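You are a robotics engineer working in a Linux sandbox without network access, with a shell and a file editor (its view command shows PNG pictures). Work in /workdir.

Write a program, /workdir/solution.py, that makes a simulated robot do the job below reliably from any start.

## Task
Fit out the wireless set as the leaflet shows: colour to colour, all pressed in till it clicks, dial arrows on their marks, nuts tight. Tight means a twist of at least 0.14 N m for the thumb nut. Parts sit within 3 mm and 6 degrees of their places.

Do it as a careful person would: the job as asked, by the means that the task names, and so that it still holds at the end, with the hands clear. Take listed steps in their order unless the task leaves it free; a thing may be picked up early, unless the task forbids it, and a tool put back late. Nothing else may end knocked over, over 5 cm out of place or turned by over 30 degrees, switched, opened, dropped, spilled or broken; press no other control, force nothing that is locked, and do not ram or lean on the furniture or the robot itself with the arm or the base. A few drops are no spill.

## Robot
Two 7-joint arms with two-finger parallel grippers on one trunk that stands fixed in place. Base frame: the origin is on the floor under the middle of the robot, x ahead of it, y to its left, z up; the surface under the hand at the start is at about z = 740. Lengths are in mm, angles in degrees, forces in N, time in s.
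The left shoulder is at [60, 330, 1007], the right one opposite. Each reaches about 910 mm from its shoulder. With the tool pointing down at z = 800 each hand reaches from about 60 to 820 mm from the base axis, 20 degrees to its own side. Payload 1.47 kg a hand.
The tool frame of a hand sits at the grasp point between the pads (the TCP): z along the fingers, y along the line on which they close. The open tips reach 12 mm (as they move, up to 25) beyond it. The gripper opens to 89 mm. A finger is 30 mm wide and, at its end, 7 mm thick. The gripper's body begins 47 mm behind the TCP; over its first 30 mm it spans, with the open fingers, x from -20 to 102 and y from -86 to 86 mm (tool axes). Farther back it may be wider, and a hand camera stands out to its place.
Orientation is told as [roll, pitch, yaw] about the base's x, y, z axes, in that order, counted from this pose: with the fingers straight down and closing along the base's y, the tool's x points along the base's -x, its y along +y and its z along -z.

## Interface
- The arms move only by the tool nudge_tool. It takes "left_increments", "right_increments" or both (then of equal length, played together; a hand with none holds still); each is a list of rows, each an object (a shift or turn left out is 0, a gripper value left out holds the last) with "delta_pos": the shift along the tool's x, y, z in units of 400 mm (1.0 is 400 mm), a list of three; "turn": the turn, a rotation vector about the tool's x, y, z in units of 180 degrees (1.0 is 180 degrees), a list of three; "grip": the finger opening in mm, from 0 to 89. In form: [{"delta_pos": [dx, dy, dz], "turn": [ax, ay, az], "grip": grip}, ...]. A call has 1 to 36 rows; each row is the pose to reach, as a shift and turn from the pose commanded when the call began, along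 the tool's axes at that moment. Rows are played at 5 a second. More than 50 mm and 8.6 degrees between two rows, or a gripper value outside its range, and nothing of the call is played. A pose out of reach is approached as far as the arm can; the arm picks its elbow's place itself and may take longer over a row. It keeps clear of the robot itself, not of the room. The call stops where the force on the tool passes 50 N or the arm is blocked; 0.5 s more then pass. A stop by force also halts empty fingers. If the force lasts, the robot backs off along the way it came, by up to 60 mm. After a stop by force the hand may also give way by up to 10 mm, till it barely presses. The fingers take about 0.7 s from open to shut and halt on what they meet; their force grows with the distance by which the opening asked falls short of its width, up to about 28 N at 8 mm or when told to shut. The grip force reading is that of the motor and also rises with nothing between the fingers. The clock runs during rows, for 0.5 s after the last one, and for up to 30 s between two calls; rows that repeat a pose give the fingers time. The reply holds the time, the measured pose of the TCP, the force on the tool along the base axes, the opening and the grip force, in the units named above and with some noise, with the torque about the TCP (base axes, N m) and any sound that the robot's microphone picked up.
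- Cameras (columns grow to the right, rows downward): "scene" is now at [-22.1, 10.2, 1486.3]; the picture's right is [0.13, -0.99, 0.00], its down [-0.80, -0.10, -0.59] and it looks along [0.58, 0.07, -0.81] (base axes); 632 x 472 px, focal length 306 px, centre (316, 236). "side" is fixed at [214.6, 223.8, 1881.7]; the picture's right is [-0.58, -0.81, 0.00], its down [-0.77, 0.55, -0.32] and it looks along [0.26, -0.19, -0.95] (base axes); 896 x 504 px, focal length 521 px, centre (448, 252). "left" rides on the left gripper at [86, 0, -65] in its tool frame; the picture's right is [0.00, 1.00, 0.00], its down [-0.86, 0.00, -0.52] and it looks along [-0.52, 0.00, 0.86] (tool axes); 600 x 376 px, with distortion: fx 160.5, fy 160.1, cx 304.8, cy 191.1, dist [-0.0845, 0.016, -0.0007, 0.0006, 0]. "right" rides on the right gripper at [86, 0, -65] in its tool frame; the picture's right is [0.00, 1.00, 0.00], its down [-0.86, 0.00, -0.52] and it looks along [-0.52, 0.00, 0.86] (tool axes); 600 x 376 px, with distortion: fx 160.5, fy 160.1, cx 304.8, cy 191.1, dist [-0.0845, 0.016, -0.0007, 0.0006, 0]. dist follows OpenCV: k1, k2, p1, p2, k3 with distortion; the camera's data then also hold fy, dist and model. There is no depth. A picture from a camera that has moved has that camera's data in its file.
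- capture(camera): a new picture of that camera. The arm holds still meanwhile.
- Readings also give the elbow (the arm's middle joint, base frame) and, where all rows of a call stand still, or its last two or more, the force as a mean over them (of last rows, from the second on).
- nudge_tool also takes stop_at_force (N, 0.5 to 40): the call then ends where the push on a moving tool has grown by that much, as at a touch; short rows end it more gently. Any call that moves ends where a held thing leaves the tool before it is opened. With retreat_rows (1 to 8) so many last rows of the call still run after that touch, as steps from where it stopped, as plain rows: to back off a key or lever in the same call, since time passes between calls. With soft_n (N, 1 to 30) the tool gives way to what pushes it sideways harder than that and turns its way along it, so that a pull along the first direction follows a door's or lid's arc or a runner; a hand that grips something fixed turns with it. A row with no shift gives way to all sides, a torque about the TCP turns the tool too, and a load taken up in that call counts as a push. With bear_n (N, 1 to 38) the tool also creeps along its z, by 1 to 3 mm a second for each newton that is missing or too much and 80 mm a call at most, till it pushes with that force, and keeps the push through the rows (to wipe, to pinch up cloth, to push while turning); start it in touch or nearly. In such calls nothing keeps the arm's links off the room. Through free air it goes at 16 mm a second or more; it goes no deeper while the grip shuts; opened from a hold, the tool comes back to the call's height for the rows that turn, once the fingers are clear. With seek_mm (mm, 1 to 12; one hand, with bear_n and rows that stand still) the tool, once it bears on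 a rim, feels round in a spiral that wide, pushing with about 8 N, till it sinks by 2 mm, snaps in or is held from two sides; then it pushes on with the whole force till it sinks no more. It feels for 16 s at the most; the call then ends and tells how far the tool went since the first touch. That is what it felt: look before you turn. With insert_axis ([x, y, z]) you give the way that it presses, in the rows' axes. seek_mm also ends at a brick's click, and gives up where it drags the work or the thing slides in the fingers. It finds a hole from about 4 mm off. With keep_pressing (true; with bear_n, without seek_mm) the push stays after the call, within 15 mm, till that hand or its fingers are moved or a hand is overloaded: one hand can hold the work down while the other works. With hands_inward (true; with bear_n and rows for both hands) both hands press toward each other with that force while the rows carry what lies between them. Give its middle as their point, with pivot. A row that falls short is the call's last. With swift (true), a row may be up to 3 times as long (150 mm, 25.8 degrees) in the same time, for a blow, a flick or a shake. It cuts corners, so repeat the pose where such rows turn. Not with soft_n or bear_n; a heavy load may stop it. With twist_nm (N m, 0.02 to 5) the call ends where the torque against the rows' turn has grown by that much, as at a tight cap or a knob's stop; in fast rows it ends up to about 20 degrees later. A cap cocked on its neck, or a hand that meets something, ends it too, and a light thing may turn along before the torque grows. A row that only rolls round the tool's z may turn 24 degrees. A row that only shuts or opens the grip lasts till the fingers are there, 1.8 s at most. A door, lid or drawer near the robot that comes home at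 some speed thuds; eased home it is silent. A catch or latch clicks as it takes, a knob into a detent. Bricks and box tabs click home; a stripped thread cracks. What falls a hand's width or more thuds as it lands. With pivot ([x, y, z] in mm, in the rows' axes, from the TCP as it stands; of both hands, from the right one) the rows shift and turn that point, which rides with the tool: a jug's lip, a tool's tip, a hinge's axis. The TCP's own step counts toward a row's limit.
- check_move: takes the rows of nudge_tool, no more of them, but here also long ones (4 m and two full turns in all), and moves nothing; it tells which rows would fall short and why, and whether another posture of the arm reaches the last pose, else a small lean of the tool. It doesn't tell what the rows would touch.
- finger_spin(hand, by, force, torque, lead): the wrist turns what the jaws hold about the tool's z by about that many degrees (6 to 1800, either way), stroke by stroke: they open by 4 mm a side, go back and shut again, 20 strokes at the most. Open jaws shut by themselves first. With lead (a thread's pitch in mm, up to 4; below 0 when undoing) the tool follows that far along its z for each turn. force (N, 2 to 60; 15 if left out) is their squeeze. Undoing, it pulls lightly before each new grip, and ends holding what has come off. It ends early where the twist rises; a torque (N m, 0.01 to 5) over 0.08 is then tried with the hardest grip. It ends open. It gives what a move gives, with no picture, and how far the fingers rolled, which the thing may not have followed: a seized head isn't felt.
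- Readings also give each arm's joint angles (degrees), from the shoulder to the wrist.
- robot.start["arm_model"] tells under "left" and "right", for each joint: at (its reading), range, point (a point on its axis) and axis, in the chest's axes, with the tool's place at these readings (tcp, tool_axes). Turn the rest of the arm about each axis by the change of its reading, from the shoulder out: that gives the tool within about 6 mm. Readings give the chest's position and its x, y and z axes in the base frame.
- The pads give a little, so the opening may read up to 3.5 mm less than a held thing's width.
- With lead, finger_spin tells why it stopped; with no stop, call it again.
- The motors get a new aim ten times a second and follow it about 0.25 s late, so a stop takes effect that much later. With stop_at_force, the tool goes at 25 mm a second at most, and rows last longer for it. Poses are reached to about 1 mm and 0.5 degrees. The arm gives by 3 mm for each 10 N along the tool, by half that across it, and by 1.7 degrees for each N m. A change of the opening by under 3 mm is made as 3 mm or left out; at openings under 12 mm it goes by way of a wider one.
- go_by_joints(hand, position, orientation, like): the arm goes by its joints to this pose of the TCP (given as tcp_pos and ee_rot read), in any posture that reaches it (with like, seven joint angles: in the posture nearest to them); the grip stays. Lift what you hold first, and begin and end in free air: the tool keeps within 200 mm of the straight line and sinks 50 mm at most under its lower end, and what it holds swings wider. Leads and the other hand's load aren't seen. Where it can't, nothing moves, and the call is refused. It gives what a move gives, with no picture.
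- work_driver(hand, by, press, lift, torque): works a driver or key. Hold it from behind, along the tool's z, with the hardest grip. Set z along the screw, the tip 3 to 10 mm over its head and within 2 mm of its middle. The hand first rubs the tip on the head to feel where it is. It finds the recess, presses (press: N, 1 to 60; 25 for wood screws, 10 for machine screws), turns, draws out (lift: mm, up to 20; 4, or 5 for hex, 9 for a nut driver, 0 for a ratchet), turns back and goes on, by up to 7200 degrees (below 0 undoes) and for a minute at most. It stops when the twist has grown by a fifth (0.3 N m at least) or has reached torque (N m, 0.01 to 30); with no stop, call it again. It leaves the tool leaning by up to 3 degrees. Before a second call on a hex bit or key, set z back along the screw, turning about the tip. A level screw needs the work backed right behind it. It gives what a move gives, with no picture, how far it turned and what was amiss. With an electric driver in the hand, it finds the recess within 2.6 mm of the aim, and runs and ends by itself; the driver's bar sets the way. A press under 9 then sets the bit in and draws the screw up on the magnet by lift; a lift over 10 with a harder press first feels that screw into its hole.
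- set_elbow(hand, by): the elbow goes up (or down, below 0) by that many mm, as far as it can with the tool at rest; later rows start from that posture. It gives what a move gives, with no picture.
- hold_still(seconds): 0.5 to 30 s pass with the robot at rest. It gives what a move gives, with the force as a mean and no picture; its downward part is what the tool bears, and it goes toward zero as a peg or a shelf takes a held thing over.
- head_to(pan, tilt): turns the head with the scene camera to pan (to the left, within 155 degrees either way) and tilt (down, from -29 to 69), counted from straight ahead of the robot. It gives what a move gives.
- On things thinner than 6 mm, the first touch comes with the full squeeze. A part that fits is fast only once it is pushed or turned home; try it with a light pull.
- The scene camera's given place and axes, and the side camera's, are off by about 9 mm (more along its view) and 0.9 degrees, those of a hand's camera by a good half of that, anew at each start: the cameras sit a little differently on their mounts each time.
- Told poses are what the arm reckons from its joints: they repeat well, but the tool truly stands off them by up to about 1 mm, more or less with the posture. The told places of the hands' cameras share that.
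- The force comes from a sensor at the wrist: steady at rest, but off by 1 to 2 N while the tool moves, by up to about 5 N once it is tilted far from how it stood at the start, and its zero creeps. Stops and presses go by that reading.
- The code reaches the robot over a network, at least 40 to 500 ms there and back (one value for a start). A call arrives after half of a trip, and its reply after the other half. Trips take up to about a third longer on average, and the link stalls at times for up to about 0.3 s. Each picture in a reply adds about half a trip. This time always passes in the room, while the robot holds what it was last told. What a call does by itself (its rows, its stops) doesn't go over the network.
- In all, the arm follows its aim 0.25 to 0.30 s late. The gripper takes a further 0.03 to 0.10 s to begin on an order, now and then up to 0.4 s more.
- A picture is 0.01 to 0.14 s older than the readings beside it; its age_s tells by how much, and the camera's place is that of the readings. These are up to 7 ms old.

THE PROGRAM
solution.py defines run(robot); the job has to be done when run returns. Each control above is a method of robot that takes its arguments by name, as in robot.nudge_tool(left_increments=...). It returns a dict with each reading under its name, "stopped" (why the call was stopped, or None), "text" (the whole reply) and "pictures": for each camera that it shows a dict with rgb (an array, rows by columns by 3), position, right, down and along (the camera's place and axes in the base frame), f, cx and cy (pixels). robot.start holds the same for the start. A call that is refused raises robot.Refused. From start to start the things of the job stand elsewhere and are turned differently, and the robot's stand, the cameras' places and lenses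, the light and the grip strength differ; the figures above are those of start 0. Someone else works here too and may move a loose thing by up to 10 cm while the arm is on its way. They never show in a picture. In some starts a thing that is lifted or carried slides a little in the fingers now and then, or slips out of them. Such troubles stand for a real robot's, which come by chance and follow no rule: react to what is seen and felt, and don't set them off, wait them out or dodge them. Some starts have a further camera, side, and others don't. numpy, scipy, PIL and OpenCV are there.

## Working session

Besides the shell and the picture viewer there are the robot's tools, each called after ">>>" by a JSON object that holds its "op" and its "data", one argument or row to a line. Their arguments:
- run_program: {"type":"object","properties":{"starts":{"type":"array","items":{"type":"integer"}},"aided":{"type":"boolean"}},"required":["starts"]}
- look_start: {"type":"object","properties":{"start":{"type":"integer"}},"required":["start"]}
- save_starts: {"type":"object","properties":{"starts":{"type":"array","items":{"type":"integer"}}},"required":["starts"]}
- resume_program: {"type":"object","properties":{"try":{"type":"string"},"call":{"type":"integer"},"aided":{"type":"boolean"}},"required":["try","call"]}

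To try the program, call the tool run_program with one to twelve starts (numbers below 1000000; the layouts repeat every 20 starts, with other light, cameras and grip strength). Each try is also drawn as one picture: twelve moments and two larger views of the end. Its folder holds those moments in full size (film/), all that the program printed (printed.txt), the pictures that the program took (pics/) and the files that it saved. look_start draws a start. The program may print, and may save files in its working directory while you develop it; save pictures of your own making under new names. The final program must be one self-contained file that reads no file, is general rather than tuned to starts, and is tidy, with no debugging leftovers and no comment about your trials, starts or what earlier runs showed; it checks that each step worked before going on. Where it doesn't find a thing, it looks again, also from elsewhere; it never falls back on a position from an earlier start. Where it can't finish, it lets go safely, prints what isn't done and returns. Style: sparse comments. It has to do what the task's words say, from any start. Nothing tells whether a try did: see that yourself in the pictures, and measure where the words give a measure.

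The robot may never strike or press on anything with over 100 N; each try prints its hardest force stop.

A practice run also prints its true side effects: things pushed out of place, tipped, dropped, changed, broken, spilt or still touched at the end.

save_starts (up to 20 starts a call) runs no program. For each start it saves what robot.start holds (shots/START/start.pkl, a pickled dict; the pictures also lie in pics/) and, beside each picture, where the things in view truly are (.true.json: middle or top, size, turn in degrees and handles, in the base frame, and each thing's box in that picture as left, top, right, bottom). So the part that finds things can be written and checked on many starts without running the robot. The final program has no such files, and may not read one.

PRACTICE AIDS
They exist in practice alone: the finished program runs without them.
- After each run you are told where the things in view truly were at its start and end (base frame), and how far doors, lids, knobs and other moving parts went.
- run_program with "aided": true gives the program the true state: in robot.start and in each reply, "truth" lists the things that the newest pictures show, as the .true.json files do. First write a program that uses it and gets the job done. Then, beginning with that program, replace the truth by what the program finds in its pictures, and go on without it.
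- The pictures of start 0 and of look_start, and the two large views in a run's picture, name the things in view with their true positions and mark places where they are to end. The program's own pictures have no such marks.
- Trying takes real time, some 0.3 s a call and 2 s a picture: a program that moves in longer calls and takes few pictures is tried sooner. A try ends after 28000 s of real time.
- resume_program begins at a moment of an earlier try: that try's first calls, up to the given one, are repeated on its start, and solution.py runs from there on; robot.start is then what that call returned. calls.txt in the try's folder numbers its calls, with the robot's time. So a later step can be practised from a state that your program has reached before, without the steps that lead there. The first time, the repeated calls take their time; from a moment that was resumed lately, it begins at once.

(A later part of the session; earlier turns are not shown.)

```bash
cd /workdir; cat src/e_case.py src/f_shape.py src/g_fit.py
```

```text
# ---------------------------------------------------------------- the set

TABLE, TRAY, PANEL = 740.0, 756.0, 818.0
SWATCHES = {"silver": (170, 170, 170), "blue": (40, 70, 170), "orange": (200, 100, 40), "green": (40, 120, 50),
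         "red": (160, 35, 35), "cream": (210, 200, 175), "yellow": (200, 170, 30), "brass": (150, 115, 40)}
VALVE_SOCKETS = [("silver", -135, 78), ("blue", -45, 78), ("silver", 45, 78), ("orange", 135, 78)]
COIL_SOCKETS = [("green", -155, 5), ("red", -95, 5), ("cream", -35, 5)]
PLUG_SOCKETS = [("red", -165, -75), ("yellow", -130, -75), ("blue", -95, -75)]
KNOB_SHAFTS, DIAL_SHAFTS = [(-45, -75), (163, -75)], [(25, -75), (100, -75)]
STUDS, CLIPS = [(90, 5), (160, 5)], (25, 5)

# paint, x, y, radius and level of the disc on the panel, radius and top of the post on it
FITTINGS = ([(paint, x, y, 24, 818.4, 17.7, 835.8) for paint, x, y in VALVE_SOCKETS]
            + [(paint, x, y + dy, 9, 818.4, 5.7, 831) for paint, x, y in COIL_SOCKETS for dy in (-9.6, 9.6)]
            + [(paint, x, y, 11, 818.4, 5.7, 831) for paint, x, y in PLUG_SOCKETS]
            + [("silver", x, y, 8, 820.1, 3, 834) for x, y in KNOB_SHAFTS + DIAL_SHAFTS]
            + [("brass", x, y, 8, 827, 2.5, 844) for x, y in STUDS]
            + [("silver", x, y, 2.7, 819, 0.1, 819) for x in (-179, 179) for y in (-104, 104)])
POSTS = union(post(r, PANEL, top, x, y) for _, x, y, _, _, r, top in FITTINGS[:-4])
CLIP_SOLIDS = union(box((CLIPS[0] + 18.5 * side, CLIPS[0] + 31 * side), (CLIPS[1] - 9, CLIPS[1] + 9), (PANEL, 839)) for side in (-1, 1))
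CASE = box((-195, 195), (-120, 120), (TABLE, PANEL))


def circle(count):
    angles = np.linspace(0, 2 * np.pi, count, endpoint=False)
    return np.c_[np.cos(angles), np.sin(angles), np.zeros(count)]


def level_grid(frame, half_x, half_y, z, step):
    xs, ys = np.meshgrid(np.arange(-half_x, half_x + 1e-3, step), np.arange(-half_y, half_y + 1e-3, step))
    return carry(frame, np.dstack([xs, ys, np.full(xs.shape, z)]))


def detail(image, fine, coarse):
    return cv2.GaussianBlur(image, (0, 0), fine) - cv2.GaussianBlur(image, (0, 0), coarse)


def spot_case(views, step=4):
    """The case's frame, from where the pattern of its fittings matches best, and that match."""
    pattern = np.full((241, 391, 3), 50, np.float32)
    for paint, x, y, radius, _, inner, _ in FITTINGS:
        cv2.circle(pattern, (round(x + 195), round(y + 120)), round(radius), SWATCHES[paint], -1)
        cv2.circle(pattern, (round(x + 195), round(y + 120)), round(inner * 0.7), (60, 50, 30), -1)
    pattern = detail(pattern, step, 4 * step)[4:-4:step, 3:-3:step]
    best = (-1, None)
    for yaw in range(0, 360, 3):
        grid = level_grid(pose(spin(Z, yaw), [550, 100, 0]), 560, 560, PANEL + 6, step)
        match = 0
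        for view in views:
            plan = detail(view.sample(view.project(grid)), 0.8, 4)
            match = match + cv2.dilate(np.maximum(cv2.matchTemplate(plan, pattern, cv2.TM_CCOEFF_NORMED), 0), np.ones((2, 2))) ** 2
        row, col = np.unravel_index(match.argmax(), match.shape)
        centre = grid[row + pattern.shape[0] // 2, col + pattern.shape[1] // 2]
        if match.max() > best[0]:
            best = (match.max(), pose(spin(Z, yaw), centre * (1, 1, 0)))
    return best[1], np.sqrt(best[0] / len(views))


def edge_normals(view, points, tangents, outward):
    """Pixels of outline points, and the outline's normals in the picture."""
    pixels = view.project(points)
    along = unit(view.project(points + 0.1 * tangents) - pixels)
    normals = along[..., ::-1] * (1, -1)
    return pixels, normals * np.sign(dot(normals, view.project(points + 0.1 * outward) - pixels))[..., None]


def strongest(strength, offsets):
    """The offset of each row's peak, to a fraction of a step, and its height (0 at a row's end)."""
    strength = ndimage.gaussian_filter1d(strength, 1.0, axis=1)
    peak, rows = strength.argmax(axis=1), np.arange(len(strength))
    k = np.clip(peak, 1, len(offsets) - 2)
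    a, b, c = strength[rows, k - 1], strength[rows, k], strength[rows, k + 1]
    fraction = np.clip(0.5 * (a - c) / np.minimum(a - 2 * b + c, -1e-6), -1, 1)
    return offsets[k] + fraction * (offsets[1] - offsets[0]), np.where(k == peak, b, 0)


def panel_edges(view, case, reach, cover=Solids()):
    """Rim points of the fittings (case frame) with the edges that the picture shows near them."""
    ring = circle(24)
    rims = [(x, y, z, r) for _, x, y, r, z, _, _ in FITTINGS]
    if reach < 4:
        rims += [(x, y, top, r) for _, x, y, _, _, r, top in FITTINGS if r > 5]
    rims = np.array(rims)
    points = (rims[:, None, :3] + rims[:, None, 3:] * ring).reshape(-1, 3)
    outward = np.tile(ring, (len(rims), 1))
    eye = carry(inverse(case), [view.eye])[0]
    far_side = dot(outward, unit(eye - points)) < 0.1
    world, out = carry(case, points), outward @ case[:3, :3].T
    good = (far_side | (points[:, 2] < 825)) & (np.linalg.norm(points - eye, axis=1) < 300)
    good &= ~(POSTS + cover).hide(points + 0.3 * Z - 1.2 * outward * (points[:, 2:] < 825), eye) & view.shows(world)
    pixels, normals = edge_normals(view, world[good], np.cross(Z, out[good]), out[good])
    offsets = np.arange(-reach - 1, reach + 1.01, 0.5)
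    profile = view.sample(pixels[:, None] + normals[:, None] * offsets[:, None])
    drop = profile[:, :-4] - profile[:, 4:]
    shift, height = strongest(np.linalg.norm(drop, axis=2) * (drop.max(axis=2) > -drop.min(axis=2)), offsets[2:-2])
    found = height > 25
    return points[good][found], (pixels + normals * shift[:, None])[found], normals[found]


def calibrate(views, case, cameras):
    """Fit both cameras and the case's frame to the views; gives the frame and the share of edges that agree."""
    def apply(x):
        cameras[0].mount, cameras[1].mount = twist(x[:6]), twist(x[6:12])
        return case @ twist([x[12], x[13], 0, 0, 0, x[14]])

    def misfit(x):
        frame = apply(x)
        errors = [dot(view.project(carry(frame, points)) - pixels, normals) + x[15 + cameras.index(view.camera)]
                  for view, (points, pixels, normals) in zip(views, edges)]
        return np.concatenate(errors + [x / spread])

    spread = np.r_[np.tile([6, 6, 10, 0.7, 0.7, 0.7], 2), 20, 20, 3, 0.3, 0.3]
    x = np.zeros(17)
    for reach in (12, 9, 7, 5, 4, 3, 2, 2):
        edges = [panel_edges(view, apply(x), reach) for view in views]
        fit = least_squares(misfit, x, loss="cauchy", f_scale=max(0.3, reach / 6), max_nfev=8, x_scale=spread)
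        x = fit.x
    return apply(x), np.mean(np.abs(fit.fun) < 0.6)


def balance(views, case, camera):
    """Take the camera's tone of steel from the washers under the shafts."""
    washers = carry(case, np.concatenate([circle(16) * 5.7 + (x, y, 821) for x, y in KNOB_SHAFTS + DIAL_SHAFTS]))
    colours = [view.sample(view.project(washers[view.shows(washers, POSTS.moved(case)) & (np.linalg.norm(washers - view.eye, axis=1) < 240)]))
               for view in views if view.camera is camera]
    camera.steel = tone(np.median(np.concatenate(colours), axis=0))


# ---------------------------------------------------------------- shapes

class Shape:
    """What a part looks like: its sharp or painted rims, its round flanks, and samples of its skin."""

    def __init__(self, spacing):
        self.spacing, self.solids = spacing, Solids()
        self.rims, self.flanks, self.skin = np.zeros((0, 20)), np.zeros((0, 11)), np.zeros((0, 8))

    def add_rims(self, points, tangents, faces):
        """Each of the two faces is a normal, a way from the rim into it, and a paint."""
        columns = [points, tangents] + [c for normal, into, paint in faces for c in (normal, into, [PAINTS.index(paint)])]
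        self.rims = np.r_[self.rims, np.hstack([np.broadcast_to(c, (len(points), np.shape(c)[-1])) for c in columns])]

    def add_skin(self, points, normals, paint, area):
        rest = np.tile([PAINTS.index(paint), area / len(points)], (len(points), 1))
        self.skin = np.r_[self.skin, np.c_[points, np.broadcast_to(normals, points.shape), rest]]

    def lathe(self, profile, frame=np.eye(4), solid=True):
        """A turned piece; the profile lists radius, height and the paint that follows, outside to its right."""
        rot, corners = frame[:3, :3], np.array([corner[:2] for corner in profile], float)
        ways, lengths = unit(np.diff(corners, axis=0)), np.linalg.norm(np.diff(corners, axis=0), axis=1)

        def ring(r, z, least):
            out = circle(max(least, round(6.3 * r / self.spacing)))
            return carry(frame, out * r + z * Z), lambda dr, dz: (out * dr + dz * Z) @ rot.T

        for k, (dr, dz) in enumerate(ways):
            paint, count = profile[k][2], max(1, round(lengths[k] / self.spacing))
            (r, z), before = corners[k], ways[k - 1]
            if k and (before @ ways[k] < 0.85 or paint != profile[k - 1][2]):
                points, along = ring(r, z, 8)
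                faces = [(along(before[1], -before[0]), along(*-before), profile[k - 1][2]), (along(dz, -dr), along(dr, dz), paint)]
                self.add_rims(points, np.cross(rot[:, 2], along(1, 0)), faces)
            for r, z in corners[k] + np.outer((np.arange(count) + 0.5) / count * lengths[k], ways[k]):
                points, along = ring(r, z, 6)
                self.add_skin(points[::2], along(dz, -dr)[::2], paint, 6.3 * r * lengths[k] / count)
                if dz > 0.3:
                    rows = [np.r_[carry(frame, [z * Z])[0], rot[:, 2], r, dz, -dr, side, PAINTS.index(paint)] for side in (-1, 1)]
                    self.flanks = np.r_[self.flanks, rows]
            if dz > 0.3 and solid:
                self.solids += post(corners[k:k + 2, 0].mean(), *corners[k:k + 2, 1]).moved(frame)
        return self

    def block(self, xs, ys, zs, paint):
        solid = box(xs, ys, zs)
        centre, half = solid.frames[0, :3, 3], solid.halves[0]
        for k, (a, b) in itertools.product(range(3), itertools.product((-1, 1), repeat=2)):
            along, first, second = np.roll(np.eye(3), -k, axis=0) * [[1], [a], [b]]
            count = max(2, round(2 * half[k] / self.spacing))
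            line = centre + np.outer(((np.arange(count) + 0.5) / count * 2 - 1) * half[k], along)
            self.add_rims(line + (first + second) * half, along, [(first, -second, paint), (second, -first, paint)])
            self.add_skin(line + (first + second / 2) * half, first, paint, 2 * half[k] * abs(second @ half))
        self.solids += solid
        return self

    def decal(self, corners, spots, z, paint, ground):
        """A painted polygon, counter-clockwise, on a face that looks up; the spots lie well inside it."""
        corners = np.c_[corners, np.full(len(corners), z)]
        self.skin = self.skin[(np.abs(self.skin[:, 2] - z) > 0.6) | (np.abs(self.skin[:, 0]) > 7)]
        self.add_skin(np.c_[spots, np.full(len(spots), z)], Z, paint, 300)
        for a, b in zip(corners, np.roll(corners, -1, axis=0)):
            count, inward = round(np.linalg.norm(b - a) / 2.5), np.cross(Z, unit(b - a))
            self.add_rims(a + np.outer((np.arange(count) + 0.5) / count, b - a), unit(b - a), [(Z, inward, paint), (Z, -inward, ground)])
        return self

    @cached_property
    def hull(self):
        points = np.r_[self.rims[:, :3], self.skin[:, :3]]
        return points[self.solids.distance(points) < 3]

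    def covered(self, points, eyes):
        return self.solids.grown(-0.6).hide(points, np.broadcast_to(eyes, points.shape))

    def outline(self, eyes):
        """For eyes[n, 3] in the shape's frame: edge points, tangents, outward ways, paints inside and outside, and which are seen."""
        eyes = eyes[:, None]
        rims = np.broadcast_to(self.rims, (len(eyes),) + self.rims.shape)
        sight = unit(eyes - rims[..., :3])
        first, second = dot(sight, rims[..., 6:9]), dot(sight, rims[..., 13:16])
        face = np.where((first > second)[..., None], rims[..., 6:20], np.roll(rims[..., 6:20], 7, axis=-1))
        beyond = np.where(np.minimum(first, second) > 0.05, face[..., 13], 0)
        centre, axis, (r, nr, nz, side, paint) = self.flanks[:, :3], self.flanks[:, 3:6], self.flanks[:, 6:].T
        height = dot(eyes - centre, axis)
        toward = eyes - centre - height[..., None] * axis
        cos = (r * nr - height * nz) / (nr * np.linalg.norm(toward, axis=-1) + 1e-6)
        out = unit(toward) * cos[..., None] + np.cross(axis, unit(toward)) * (side * np.sqrt(np.maximum(1 - cos ** 2, 0)))[..., None]
        rows = [(rims[..., :3], centre + out * r[:, None]),
                (rims[..., 3:6], axis * nr[:, None] - out * nz[:, None]),
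                (-face[..., 3:6], out * nr[:, None] + axis * nz[:, None]),
                (face[..., 6], paint + 0 * cos), (beyond, 0 * cos),
                (np.maximum(first, second) > 0.12, np.abs(cos) < 0.97)]
        points, tangents, outward, inside, outside, seen = (np.concatenate(pair, axis=1) for pair in rows)
        seen &= ~self.covered(points + unit(eyes - points), eyes)
        return points, tangents, outward, inside.astype(int), outside.astype(int), seen


def coil_shape(paint, radius):
    shape = Shape(7).lathe([(14.5, 0, "none"), (14.5, -9.5, paint), (radius, -9.5, paint), (radius, 9.5, paint), (14.5, 9.5, "none"),
                            (14.5, 0, "none")], pose(spin(Y, 90)))
    shape.block((-7, 7), (-15.5, 15.5), (-radius - 13.5, 4 - radius), "black")
    for y in (-9.6, 9.6):
        shape.lathe([(0, 0, "brass"), (1.8, 0, "brass"), (1.8, 12, "none")], pose(pos=[0, y, -radius - 25.5]), solid=False)
    return shape


def plug_shape(paint):
    return Shape(4).lathe([(0, -19, "brass"), (1.8, -19, "brass"), (1.8, -8, paint), (6.5, -8, paint), (7, 5, paint), (6.9, 16, paint),
                           (5.2, 18.7, paint), (0, 18.7, paint)])


def valve_shape(paint, stretch):
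    bulb = [(12.9, -20.5), (13.6, -14), (16.5, -4.5), (20, 8), (21.6, 18), (20.7, 26), (17.5, 33), (11.5, 39), (2, 42.3), (1.3, 46), (0, 46.3)]
    return Shape(7).lathe([(0, -48, "brown"), (12.9, -48, "brown")] + [(r, (z + 20.5) * stretch - 20.5, paint) for r, z in bulb])


COIL_RADII = {"green": 36, "red": 32, "cream": 28}
SHAPES = {
    "link": Shape(6).block((-45, 45), (-7.9, 7.9), (-2.4, 2.4), "copper"),
    "nut": Shape(3.5).lathe([(0, -7.5, "hole"), (2.2, -7.5, "brass"), (7, -7.5, "brass"), (7, -3.3, "brass"), (10.8, -3.3, "brass"),
                             (11, 7.5, "brass"), (2.2, 7.5, "hole"), (0, 7.5, "hole")]),
    "cartridge": Shape(4).lathe([(0, -28.3, "silver"), (5.6, -28.3, "silver"), (5.7, -18.4, "cream"), (6.1, -17, "cream"), (6.1, 17, "cream"),
                                 (5.7, 18.4, "silver"), (5.6, 28.3, "silver"), (0, 28.3, "silver")]),
    "knob": Shape(4).lathe([(0, -11.3, "hole"), (2.5, -11.3, "cream"), (12, -11.3, "cream"), (12, 10.6, "cream"), (0, 11.5, "cream")]),
    "dial": Shape(7).lathe([(0, -11.3, "black"), (30.8, -11.3, "black"), (30.8, -9.8, "black"), (16.8, -7.8, "black"), (16.7, 10.3, "black"),
                            (0, 11, "black")]).decal([(0, 14), (-5.6, 3), (-2.3, 3), (-2.3, -12), (2.3, -12), (2.3, 3), (5.6, 3)],
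                                                     [(0, 9), (-2.2, 5.5), (2.2, 5.5), (0, 0), (0, -5), (0, -9)], 11, "white", "black"),
    **{f"{paint} plug": plug_shape(paint) for paint, _, _ in PLUG_SOCKETS},
    **{f"{paint} coil": coil_shape(paint, radius) for paint, radius in COIL_RADII.items()},
    "silver valve": valve_shape("silver", 1), "blue valve": valve_shape("blue", 1), "orange valve": valve_shape("orange", 1.2),
}


# ---------------------------------------------------------------- fitting shapes to pictures

def sightlines(shape, frames, view, cover):
    """The outline points of the shape at frames[n] that the view shows, with the way across each edge."""
    points, tangents, outward, inside, outside, seen = shape.outline(carry(inverse(frames), [view.eye])[:, 0])
    which, rot = np.nonzero(seen)[0], frames[np.nonzero(seen)[0], :3, :3]
    points = turned(rot, points[seen]) + frames[which, :3, 3]
    across = unit(np.cross(points - view.eye, turned(rot, tangents[seen])))
    across *= np.sign(dot(across, turned(rot, outward[seen])))[:, None]
    good = view.shows(points, cover)
    pixels = view.project(points[good])
    stride = (view.project((points + 0.1 * across)[good]) - pixels) * 10
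    return which[good], points[good], across[good], pixels, stride, inside[seen][good], outside[seen][good]


def edge_strength(view, pixels, gap, inside, outside):
    """How well the picture shows an edge from one paint to the other at pixels[n, k], looking a gap to both sides."""
    inner, outer = view.sample(pixels - gap), view.sample(pixels + gap)
    contrast = np.linalg.norm(inner - outer, axis=-1) / (np.mean(inner + outer, axis=-1) / 2 + 60)
    inside, outside = inside[:, None], outside[:, None]
    own, past = view.paint(pixels - 1.5 * gap, inside), view.paint(pixels + 1.5 * gap, np.where(outside > 0, outside, inside))
    return contrast, (0.15 + 0.85 * own) * np.where(outside > 0, 0.15 + 0.85 * past, 1 - 0.7 * past)


def refine(shape, frames, views, reaches, cover=Solids(), stiffness=None):
    """Pull poses frames[n] onto the edges in the views, searching ever less far (mm)."""
    start = frames
    stiffness = np.diag([0.01] * 3 + [0.002] * 3) if stiffness is None else stiffness
    for reach in reaches:
        rows = []
        for view in views:
            which, points, across, pixels, stride, inside, outside = sightlines(shape, frames, view, cover)
            scale, offsets = np.linalg.norm(stride, axis=1), np.linspace(-reach, reach, 17)
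            gap = unit(stride) * np.maximum(1, scale * reach / 8)[:, None]
            contrast, match = edge_strength(view, pixels[:, None] + stride[:, None] * offsets[:, None], gap[:, None], inside, outside)
            match = ndimage.maximum_filter1d(match, 3, axis=1)
            shift, height = strongest(contrast ** 0.5 * match * (1 - 0.4 * (offsets / reach) ** 2), offsets)
            lever = np.radians(np.cross(points - frames[which, :3, 3], across))
            rows.append(np.c_[which, across, lever, shift, np.minimum(height / 0.4, 1) ** 3 * scale ** 2])
        rows = np.concatenate(rows)
        which, slope, shift, trust = rows[:, 0].astype(int), rows[:, 1:7], rows[:, 7], rows[:, 8]
        member = (which == np.arange(len(frames))[:, None]).astype(float)
        drift = np.c_[frames[:, :3, 3] - start[:, :3, 3], Rotation.from_matrix(frames[:, :3, :3] @ start[:, :3, :3].swapaxes(1, 2)).as_rotvec(degrees=True)]
        step = np.zeros((len(frames), 6))
        for tolerance in (0.8, 0.4, 0.3):
            weights = member * trust / (1 + ((dot(slope, step[which]) - shift) / (tolerance * reach)) ** 2)
            normal = (weights @ (slope[:, :, None] * slope[:, None]).reshape(-1, 36)).reshape(-1, 6, 6)
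            step = np.linalg.solve(normal + stiffness + 0.01 * np.eye(6), (weights @ (slope * shift[:, None]) - drift @ stiffness)[..., None])[..., 0]
        frames = pose(Rotation.from_rotvec(step[:, 3:], degrees=True).as_matrix() @ frames[:, :3, :3], frames[:, :3, 3] + step[:, :3])
    return frames


def edge_score(shape, frames, views, cover=Solids(), slack=0.0):
    """The share of each pose's outline that the views bear out."""
    total, count = np.zeros((2, len(frames)))
    for view in views:
        which, _, _, pixels, stride, inside, outside = sightlines(shape, frames, view, cover)
        gap = unit(stride) * (1 + slack * np.linalg.norm(stride, axis=1, keepdims=True))
        contrast, match = edge_strength(view, pixels[:, None], gap[:, None], inside, outside)
        weight = np.where(inside == outside, 0.08, 1) * np.linalg.norm(stride, axis=1)
        total += np.bincount(which, weight * (match * contrast / (contrast + 0.15))[:, 0], len(frames))
        count += np.bincount(which, weight, len(frames))
    return total / (count + 5)


def skin_points(shape, frames, view, cover):
    points, normals, paints, areas = shape.skin[:, :3], shape.skin[:, 3:6], shape.skin[:, 6].astype(int), shape.skin[:, 7]
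    eyes = carry(inverse(frames), [view.eye])
    facing = dot(unit(eyes - points), normals)
    which, k = np.nonzero((facing > 0.3) & (paints > 0) & ~shape.covered(points + normals + 0 * eyes, eyes))
    world = turned(frames[which, :3, :3], points[k]) + frames[which, :3, 3]
    good = view.shows(world, cover)
    weight = areas[k] * facing[which, k] / np.sum((world - view.eye) ** 2, axis=1) * view.focus[0] ** 2
    return which[good], view.project(world[good]), paints[k][good], weight[good]


def skin_score(shape, frames, views, cover=Solids()):
    """How well each pose's skin has its paints in the views; small patches count for more than their area."""
    total, seen = np.zeros((2, len(frames) * len(PAINTS)))
    for view in views:
        which, pixels, paints, weight = skin_points(shape, frames, view, cover)
        total += np.bincount(which * len(PAINTS) + paints, weight * view.paint(pixels, paints), len(total))
        seen += np.bincount(which * len(PAINTS) + paints, weight, len(total))
    total, seen = total.reshape(len(frames), -1), seen.reshape(len(frames), -1)
    return np.sum(total / np.sqrt(seen + 1e-6), axis=1) / (np.sum(np.sqrt(seen), axis=1) + 1)


def resting_turns(tilts, step):
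    """Rotations that lean a part's axis by each of these tilts toward all sides."""
    return np.array([spin(Z, yaw) @ spin(Y, tilt) for tilt in tilts
                     for yaw in np.linspace(0, 360, max(1, round(360 * np.sin(np.radians(tilt)) / step)), endpoint=False)])
```

```bash
cd /workdir; cat src/h_room.py src/i_find.py
```

```text
# ---------------------------------------------------------------- the work place

LEVEL = np.diag([0.01, 0.01, 1e5, 1e5, 1e5, 0.01])
TRAY_SHAPE, RACK_SHAPE = Shape(20).block((-160, 160), (-95, 95), (-16, 0), "pine"), Shape(6)
for ring in itertools.product((36, 121), (-42.5, 42.5)):
    RACK_SHAPE.lathe([(20.5, 0, "pine"), (20.5, 6, "pine"), (15, 6, "pine"), (15, 0, "pine")], pose(pos=[*ring, 0]))


def blend(views, points, read, cover, reach=1e4, wanted=None):
    """The mean of what read(view, pixels) gives at each point, the near views counting most, and its weight."""
    total, weight = 0, np.zeros(points.shape[:-1] + (1,), np.float32)
    for view in views:
        distance = np.linalg.norm(points - view.eye, axis=-1)
        seen = distance < reach
        if wanted:
            seen[seen] = wanted(view.eye, points[seen])
        seen[seen] = view.shows(points[seen], cover)
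        trust = (250 / np.maximum(distance[seen, None], 220)) ** 3
        values = read(view, view.project(points[seen])[:, None])
        total = total + np.zeros(points.shape[:-1] + values.shape[1:], np.float32)
        total[seen] += trust * values
        weight[seen] += trust
    return total / (weight + 0.01), weight[..., 0]


def painted(*paints):
    return lambda view, pixels: view.paint(pixels, np.array([PAINTS.index(paint) for paint in paints]))


def corners_of(solids):
    signs = np.array(list(itertools.product((-1, 1), repeat=3)))
    return carry(solids.frames, solids.halves[:, None] * signs).reshape(-1, 3)


def find_trays(views, case, step=5):
    """Frames of the tops of the two trays: the oblongs of pine that stand out best."""
    layer, weight = blend(views, level_grid(pose(pos=case[:3, 3]), 800, 800, TRAY, step), painted("pine"), CASE.moved(case))
    known = (weight > 0.01).astype(np.float32)
    layer, (a, b), found = np.dstack([layer[..., 0] * known, known]), (160 // step, 95 // step), []
    for yaw in range(-90, 90, 3):
        square = cv2.warpAffine(layer, cv2.getRotationMatrix2D((800 / step, 800 / step), yaw, 1), known.shape)

        def mean(along, across, dx=0, dy=0):
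            sums = np.roll(cv2.blur(square, (along, across)), (-dy, -dx), axis=(0, 1))
            return (sums[..., 0] + 0.03) / (sums[..., 1] + 0.06)

        sides = [mean(3, 2 * b, dx=s * (a - 1)) - mean(3, 2 * b, dx=s * (a + 2)) for s in (-1, 1)]
        sides += [mean(2 * a, 3, dy=s * (b - 1)) - mean(2 * a, 3, dy=s * (b + 2)) for s in (-1, 1)]
        score = np.mean(sides, axis=0) + np.min(sides, axis=0) + mean(2 * a, 2 * b) / 2
        for row, col in np.argwhere((score == cv2.dilate(score, np.ones((31, 31)))) & (score > 0.5)):
            place = case[:3, 3] + spin(Z, yaw) @ [col * step - 800, row * step - 800, TRAY]
            found.append((score[row, col], pose(spin(Z, yaw), place)))
    trays = []
    for _, frame in sorted(found, key=lambda item: -item[0]):
        if len(trays) < 2 and all(np.linalg.norm(frame[:3, 3] - other[:3, 3]) > 200 for other in trays):
            trays.append(frame)
    return np.array(trays).reshape(-1, 4, 4)


class Room:
    """The table with the case and the trays on it, and the bounds within which the hands keep."""

    def __init__(self, case, trays):
        self.case, self.trays, self.extras = case, trays, Solids()
        low, high = self.spread()
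        self.near, self.right, self.left, self.far = low[0] - 150, low[1] - 150, high[1] + 150, high[0]
        self.back = box((self.far + 5, self.far + 400), (-2000, 2000), (TABLE, 1035))

    def blocks(self):
        return CASE.moved(self.case) + union(TRAY_SHAPE.solids.moved(tray) for tray in self.trays)

    def spread(self):
        return np.sort(corners_of(self.blocks()), axis=0)[[0, -1]]

    def ground(self):
        table = box((self.near - 6, self.far + 400), (self.right - 6, self.left + 6), (TABLE - 60, TABLE))
        return table + self.blocks() + self.extras + (POSTS + CLIP_SOLIDS).moved(self.case)

    def walls(self):
        beside = [box((0, 1500), (edge + way * gap, edge + way * 900), (0, top))
                  for edge, way in ((self.right, -1), (self.left, 1)) for gap, top in ((50, 800), (260, 1100))]
        return self.back + union(beside)

    def level(self, points):
        """The height of the table, tray or panel at these places."""
        blocks = self.blocks()
        over = blocks.distances(points * (1, 1, 0) + (TABLE + 8) * Z) < 0
        return np.max(np.where(over, blocks.frames[:, 2, 3] + blocks.halves[:, 2], TABLE), axis=-1)

    def inside(self, points, by=0.0):
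        return (points[..., 0] > self.near + by) & (points[..., 1] > self.right + by) & (points[..., 1] < self.left - by)

    def measure(self, views, step=3):
        """Refine the trays, and find the valve rack and the table's edges."""
        self.trays = refine(TRAY_SHAPE, self.trays, views, (10, 6, 4, 3, 2), CASE.moved(self.case), LEVEL)
        racks = np.concatenate([self.trays, self.trays @ pose(spin(Z, 180))])
        self.extras = RACK_SHAPE.solids.moved(racks[edge_score(RACK_SHAPE, racks, views).argmax()])
        low, high = self.spread()
        grid = level_grid(pose(pos=(low + high) / 2 * (1, 1, 0)), 450, 900, TABLE, step)
        wood, weight = blend(views, grid, painted("wood"), self.blocks().grown(2))
        wood, xs, ys = np.where(weight > 0.01, wood[..., 0], 0.5), grid[0, :, 0], grid[:, 0, 1]

        def edge(places, share, start, way):
            beyond = places[(way * (places - start) > 10) & (share < 0.3)]
            return way * np.min(way * beyond, initial=way * start + 250)

        self.near, self.far = edge(xs, wood[(ys > low[1]) & (ys < high[1])].mean(axis=0), low[0], -1), high[0]
        share = wood[:, (xs > low[0]) & (xs < high[0])].mean(axis=1)
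        self.right, self.left = edge(ys, share, low[1], -1), edge(ys, share, high[1], 1)

    def measure_back(self, views, cover, step=3):
        """Wall off what is not bare wood behind the work."""
        grid = level_grid(pose(pos=[self.far + 30, (self.left + self.right) / 2, 0]), 120, (self.left - self.right) / 2 - 15, TABLE, step)
        red, weight = blend(views, grid, lambda view, pixels: view.tones(pixels)[1], self.blocks().grown(2) + cover.grown(4))
        red, xs, ys, seen = red[..., 0], grid[0, :, 0], grid[:, 0, 1], weight > 0.02
        other = seen & (red < 0.45 * np.median(red[seen & (xs < self.far - 20)])) & (xs > self.far - 6)
        other = ndimage.binary_opening(other, np.ones((3, 2)))
        starts = ndimage.grey_closing(np.where(other, xs, xs[-1]).min(axis=1), 21, mode="nearest")
        starts = ndimage.grey_opening(starts, 11, mode="nearest") // 10 * 10 - 2
        cuts = np.r_[0, np.nonzero(np.diff(starts))[0] + 1, len(ys) - 1]
        self.back = union(box((starts[a], self.far + 400), (ys[a] - 8, ys[b] + 8), (TABLE, 1035)) for a, b in zip(cuts, cuts[1:]))


# ---------------------------------------------------------------- finding the parts

@dataclass(eq=False)
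class Patch:
    """How a part shows from above: a spot or ring of one paint, its heights, its places on the part, and the part's likely turns."""
    paint: str
    radius: float
    heights: tuple
    anchors: list
    turns: np.ndarray
    hole: float = 0.0


@dataclass(eq=False)
class Kind:
    """A kind of part: its patches, the tilts at which it rests, a match that leaves no doubt, and how high a holder may carry it."""
    name: str
    patches: list
    rests: tuple
    sure: float
    raised: float = 0.0
    round: bool = True

    @property
    def shape(self):
        return SHAPES[self.name]

    @property
    def sort(self):
        return self.name.split()[-1]

    @cached_property
    def grasps(self):
        return Grasps(self)


def spun(turns, step):
    return (turns[:, None] @ spin(Z, np.arange(0, 360, step))).reshape(-1, 3, 3)


def coil_patches(paint, radius):
    return [Patch(paint, radius, (16, 32), [0 * Z], spun(resting_turns((0, 25, 55), 24), 30) @ spin(Y, 90), 14),
            Patch(paint, 15, (56,), [(radius - 8) * Z], spin(Z, np.arange(0, 180, 12)))]


REVERSE = pose(spin(Y, 180))
ANY_TURN = resting_turns((0, 22, 45, 68, 90, 112, 135, 158, 180), 22)
DIAL_TURNS = np.r_[spun(resting_turns((0, 22), 25), 24), resting_turns((70, 130, 180), 30)]
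KINDS = {kind.name: kind for kind in [
    *[Kind(f"{paint} coil", coil_patches(paint, radius), (90, -90, 0), 0.45, round=False) for paint, radius in COIL_RADII.items()],
    *[Kind(f"{paint} valve", [Patch(paint, 19, (32, 56), np.outer((4, 18), Z), ANY_TURN)], (0, 82.5), 0.42) for paint in ("blue", "orange", "silver")],
    Kind("link", [Patch("copper", 8, (8,), np.outer((-32, -16, 0, 16, 32), X), spin(Z, np.arange(0, 180, 10)))], (0,), 0.55, 8, False),
    Kind("dial", [Patch("silver", 31, (8, 16), [-4 * Z], DIAL_TURNS)], (0, 180), 0.45),
    *[Kind(f"{paint} plug", [Patch(paint, 8, (8,), np.outer((0, 5, 10), Z), ANY_TURN)], (89, 180), 0.55) for paint, _, _ in PLUG_SOCKETS],
    Kind("nut", [Patch("brass", 10, (8,), [3 * Z], resting_turns((0, 45, 90, 135, 180), 45))], (0, 46, 90, 180), 0.55),
    Kind("knob", [Patch("cream", 12, (16,), [0 * Z], resting_turns((0, 45, 90, 135, 180), 30))], (0, 90, 180), 0.58),
    Kind("cartridge", [Patch("cream", 7, (8,), np.outer((-14, -7, 0, 7, 14), Z), resting_turns((90,), 12))], (90,), 0.5, 4)]}


@dataclass(eq=False)
class Part:
    kind: Kind
    frame: np.ndarray = None
    score: float = 0.0
    seat: "Seat" = None

    @property
    def solids(self):
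        return Solids() if self.frame is None else self.kind.shape.solids.moved(self.frame)


def levelled(kind, frames):
    """Round parts spun about their axis till their y lies level."""
    return frames @ pose(spin(Z, np.degrees(np.arctan2(-frames[..., 2, 1], -frames[..., 2, 0])) * kind.round))


def gaps(kind, frames, ground):
    return ground.distance(carry(frames, kind.shape.hull)).min(axis=-1)


def settled(kind, frames, ground):
    """The nearest poses in which the part rests squarely."""
    ups = spin(Y, np.array(kind.rests))[:, 2] @ levelled(kind, frames)[:, :3, :3].swapaxes(1, 2)
    frames = pose(align(ups[np.arange(len(ups)), ups[..., 2].argmax(axis=1)], Z) @ frames[:, :3, :3], frames[:, :3, 3])
    gap = gaps(kind, frames, ground)
    return shifted(frames, np.outer(np.where(np.abs(gap - kind.raised) < np.abs(gap), kind.raised, 0) - gap, Z))


def match(kind, frames, views, cover, ground=None):
    """How well the views bear out each pose; less for one that floats above the ground or cuts into it."""
    score = np.sqrt(edge_score(kind.shape, frames, views, cover) * skin_score(kind.shape, frames, views, cover))
    if ground is None:
        return score
    gap = gaps(kind, frames, ground)
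    return score / np.sqrt(1 + (np.minimum(gap + 0.7, 0) / 4) ** 2 + (np.maximum(gap - kind.raised - 1, 0) / 12) ** 2)


def best_views(views, place, cover, count):
    seeing = [view for view in views if view.shows(place[None] + 6 * Z, cover)[0]]
    return sorted(seeing, key=lambda view: np.linalg.norm(view.eye - place))[:count]


def hole_depth(frame, views, cover):
    """Above zero if the middle of a knob's underside looks darker than the ring about it, below zero if it looks plain."""
    middles, ring = carry(frame, np.r_[circle(6) * 1.2, [0 * Z]] - 11.3 * Z), carry(frame, circle(12) * 6.5 - 11.3 * Z)
    total = 0.0
    for view in views:
        facing = dot(unit(middles[-1] - view.eye), frame[:3, 2])
        if facing > 0.4 and view.shows(middles - frame[:3, 2], cover).all():
            dark = np.percentile(view.tones(view.project(ring))[0], 30) - view.tones(view.project(middles))[0].min()
            total += np.clip(dark - 0.2, -0.2, 0.4) * (facing * 150 / np.linalg.norm(middles[-1] - view.eye)) ** 2
    return total


def polish(kind, frames, views, cover, ground):
    """The best pose near these or their reverses, free or resting squarely, and its match."""
    free = refine(kind.shape, np.r_[frames, frames @ REVERSE], views, (4, 3, 2, 1.5), cover)
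    square = refine(kind.shape, settled(kind, free, ground), views, (3, 2, 1.5), cover, LEVEL)
    frames = np.r_[free, square]
    scores = match(kind, frames, views, cover, ground) * np.repeat([1, 1.04], len(free))
    best = frames[scores.argmax()]
    if kind.name == "knob" and hole_depth(best @ REVERSE, views, cover) > hole_depth(best, views, cover):
        best = best @ REVERSE
    return best, scores.max()


def fit_at(kind, patch, place, views, cover, ground):
    """The best pose of a kind of part whose patch is near this place, and its match."""
    cover, ground = cover.near(place, 130), ground.near(place, 80)
    views = best_views(views, place, cover, 6)
    if len(views) < 2:
        return pose(pos=place), 0.0
    frames = np.concatenate([pose(patch.turns, place - patch.turns @ anchor) for anchor in patch.anchors])
    frames = shifted(frames, np.outer(np.clip(-gaps(kind, frames, ground), -10, 10), Z))
    rough = skin_score(kind.shape, frames, views[:3], cover) + edge_score(kind.shape, frames, views[:3], cover, slack=2.5)
    rough /= 1 + (np.minimum(gaps(kind, frames, ground), 0) / 12) ** 2
    frames = refine(kind.shape, frames[np.argsort(-rough)[:12]], views, (patch.radius / 4 + 4, 5, 4), cover)
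    return polish(kind, frames[np.argsort(-match(kind, frames, views, cover, ground))[:3]], views, cover, ground)


def stands_out(layer, patch, step):
    """How much more of the paint lies within the patch's outline than about it and in its hole."""
    size = round(1.5 * patch.radius / step) + 1
    radii = np.hypot(*np.mgrid[-size:size + 1, -size:size + 1]) * step
    inner = ramp(patch.radius - radii, step) * ramp(radii - patch.hole, step) if patch.hole else ramp(patch.radius - radii, step)
    outer = ramp(radii - patch.radius - step, step) * (radii <= size * step) + 4 * (radii < patch.hole - step)
    return cv2.filter2D(layer, -1, inner / inner.sum() - outer / outer.sum())


def leads(kinds, views, room, low, high, step=4):
    """For each kind, the patches that stand out between the bounds, with their places, best first."""
    def on_wood(eye, points):
        behind = eye + (points - eye) * ((eye[2] - TABLE) / (eye[2] - points[:, 2:]))
        return (room.inside(behind) & (CASE.moved(room.case).distance(behind + 20 * Z) > 0)) | (points[:, 2] > PANEL)

    grid = level_grid(pose(pos=[*(low + high)[:2] / 2, 0]), *(high - low)[:2] / 2, 0, step)
    grid[..., 2] = room.level(grid)
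    likely = (grid[..., 2] <= high[2]) * np.where(room.back.distance(grid + Z) > 0, 1, 0.3)
    wanted, layers = {(height, patch.paint) for kind in kinds for patch in kind.patches for height in patch.heights}, {}
    for height, group in itertools.groupby(sorted(wanted), key=lambda item: item[0]):
        paints = [paint for _, paint in group]
        volume, weight = blend(views, grid + height * Z, painted(*paints), room.blocks().grown(-1), 340, on_wood)
        layers.update({(paint, height): volume[..., k] * (weight > 0.3) for k, paint in enumerate(paints)})
    found = {kind: [] for kind in kinds}
    for kind in kinds:
        for patch in kind.patches:
            score = np.array([stands_out(layers[patch.paint, height], patch, step) * likely for height in patch.heights])
            span = round(2 * patch.radius / step) + 1
            peaks = (score == ndimage.maximum_filter(score, (3, span, span))) & (score > 0.1)
            places = (grid + np.array(patch.heights)[:, None, None, None] * Z)[peaks]
            found[kind] += [(value, patch, place) for value, place in zip(score[peaks], places)]
    return {kind: [item[1:] for item in sorted(items, key=lambda item: -item[0])] for kind, items in found.items()}


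def find_parts(parts, others, views, room, low, high):
    """Give each of the parts the pose between the bounds that matches best: the sure ones first, then the doubtful."""
    kinds, missing = [kind for kind in KINDS.values() if any(part.kind is kind for part in parts)], list(parts)
    waiting, fits = leads(kinds, views, room, low, high), []
    taken, ground = union(part.solids for part in others), room.ground()

    def accept(kind, frame, score):
        nonlocal taken
        part = next((part for part in missing if part.kind is kind), None)
        if part and gaps(kind, frame, taken) > -4 and taken.distance(frame[:3, 3]) > 0:
            part.frame, part.score = frame, score
            taken += part.solids
            missing.remove(part)

    for tries in (2, 3, 5):
        for kind in kinds:
            for _ in range(tries):
                waiting[kind] = [(patch, place) for patch, place in waiting[kind] if taken.distance(place) > 2]
                if waiting[kind] and any(part.kind is kind for part in missing):
                    frame, score = fit_at(kind, *waiting[kind].pop(0), views, ground.grown(-1) + taken, ground + taken)
                    fits.append((kind, frame, score * (1 if room.back.distance(frame[:3, 3]) > 0 else 0.8)))
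                    if fits[-1][2] > kind.sure:
                        accept(*fits.pop())
    for kind, frame, score in sorted(fits, key=lambda fit: -fit[2] / fit[0].sure):
        if score > 0.65 * kind.sure:
            accept(kind, frame, score)
```

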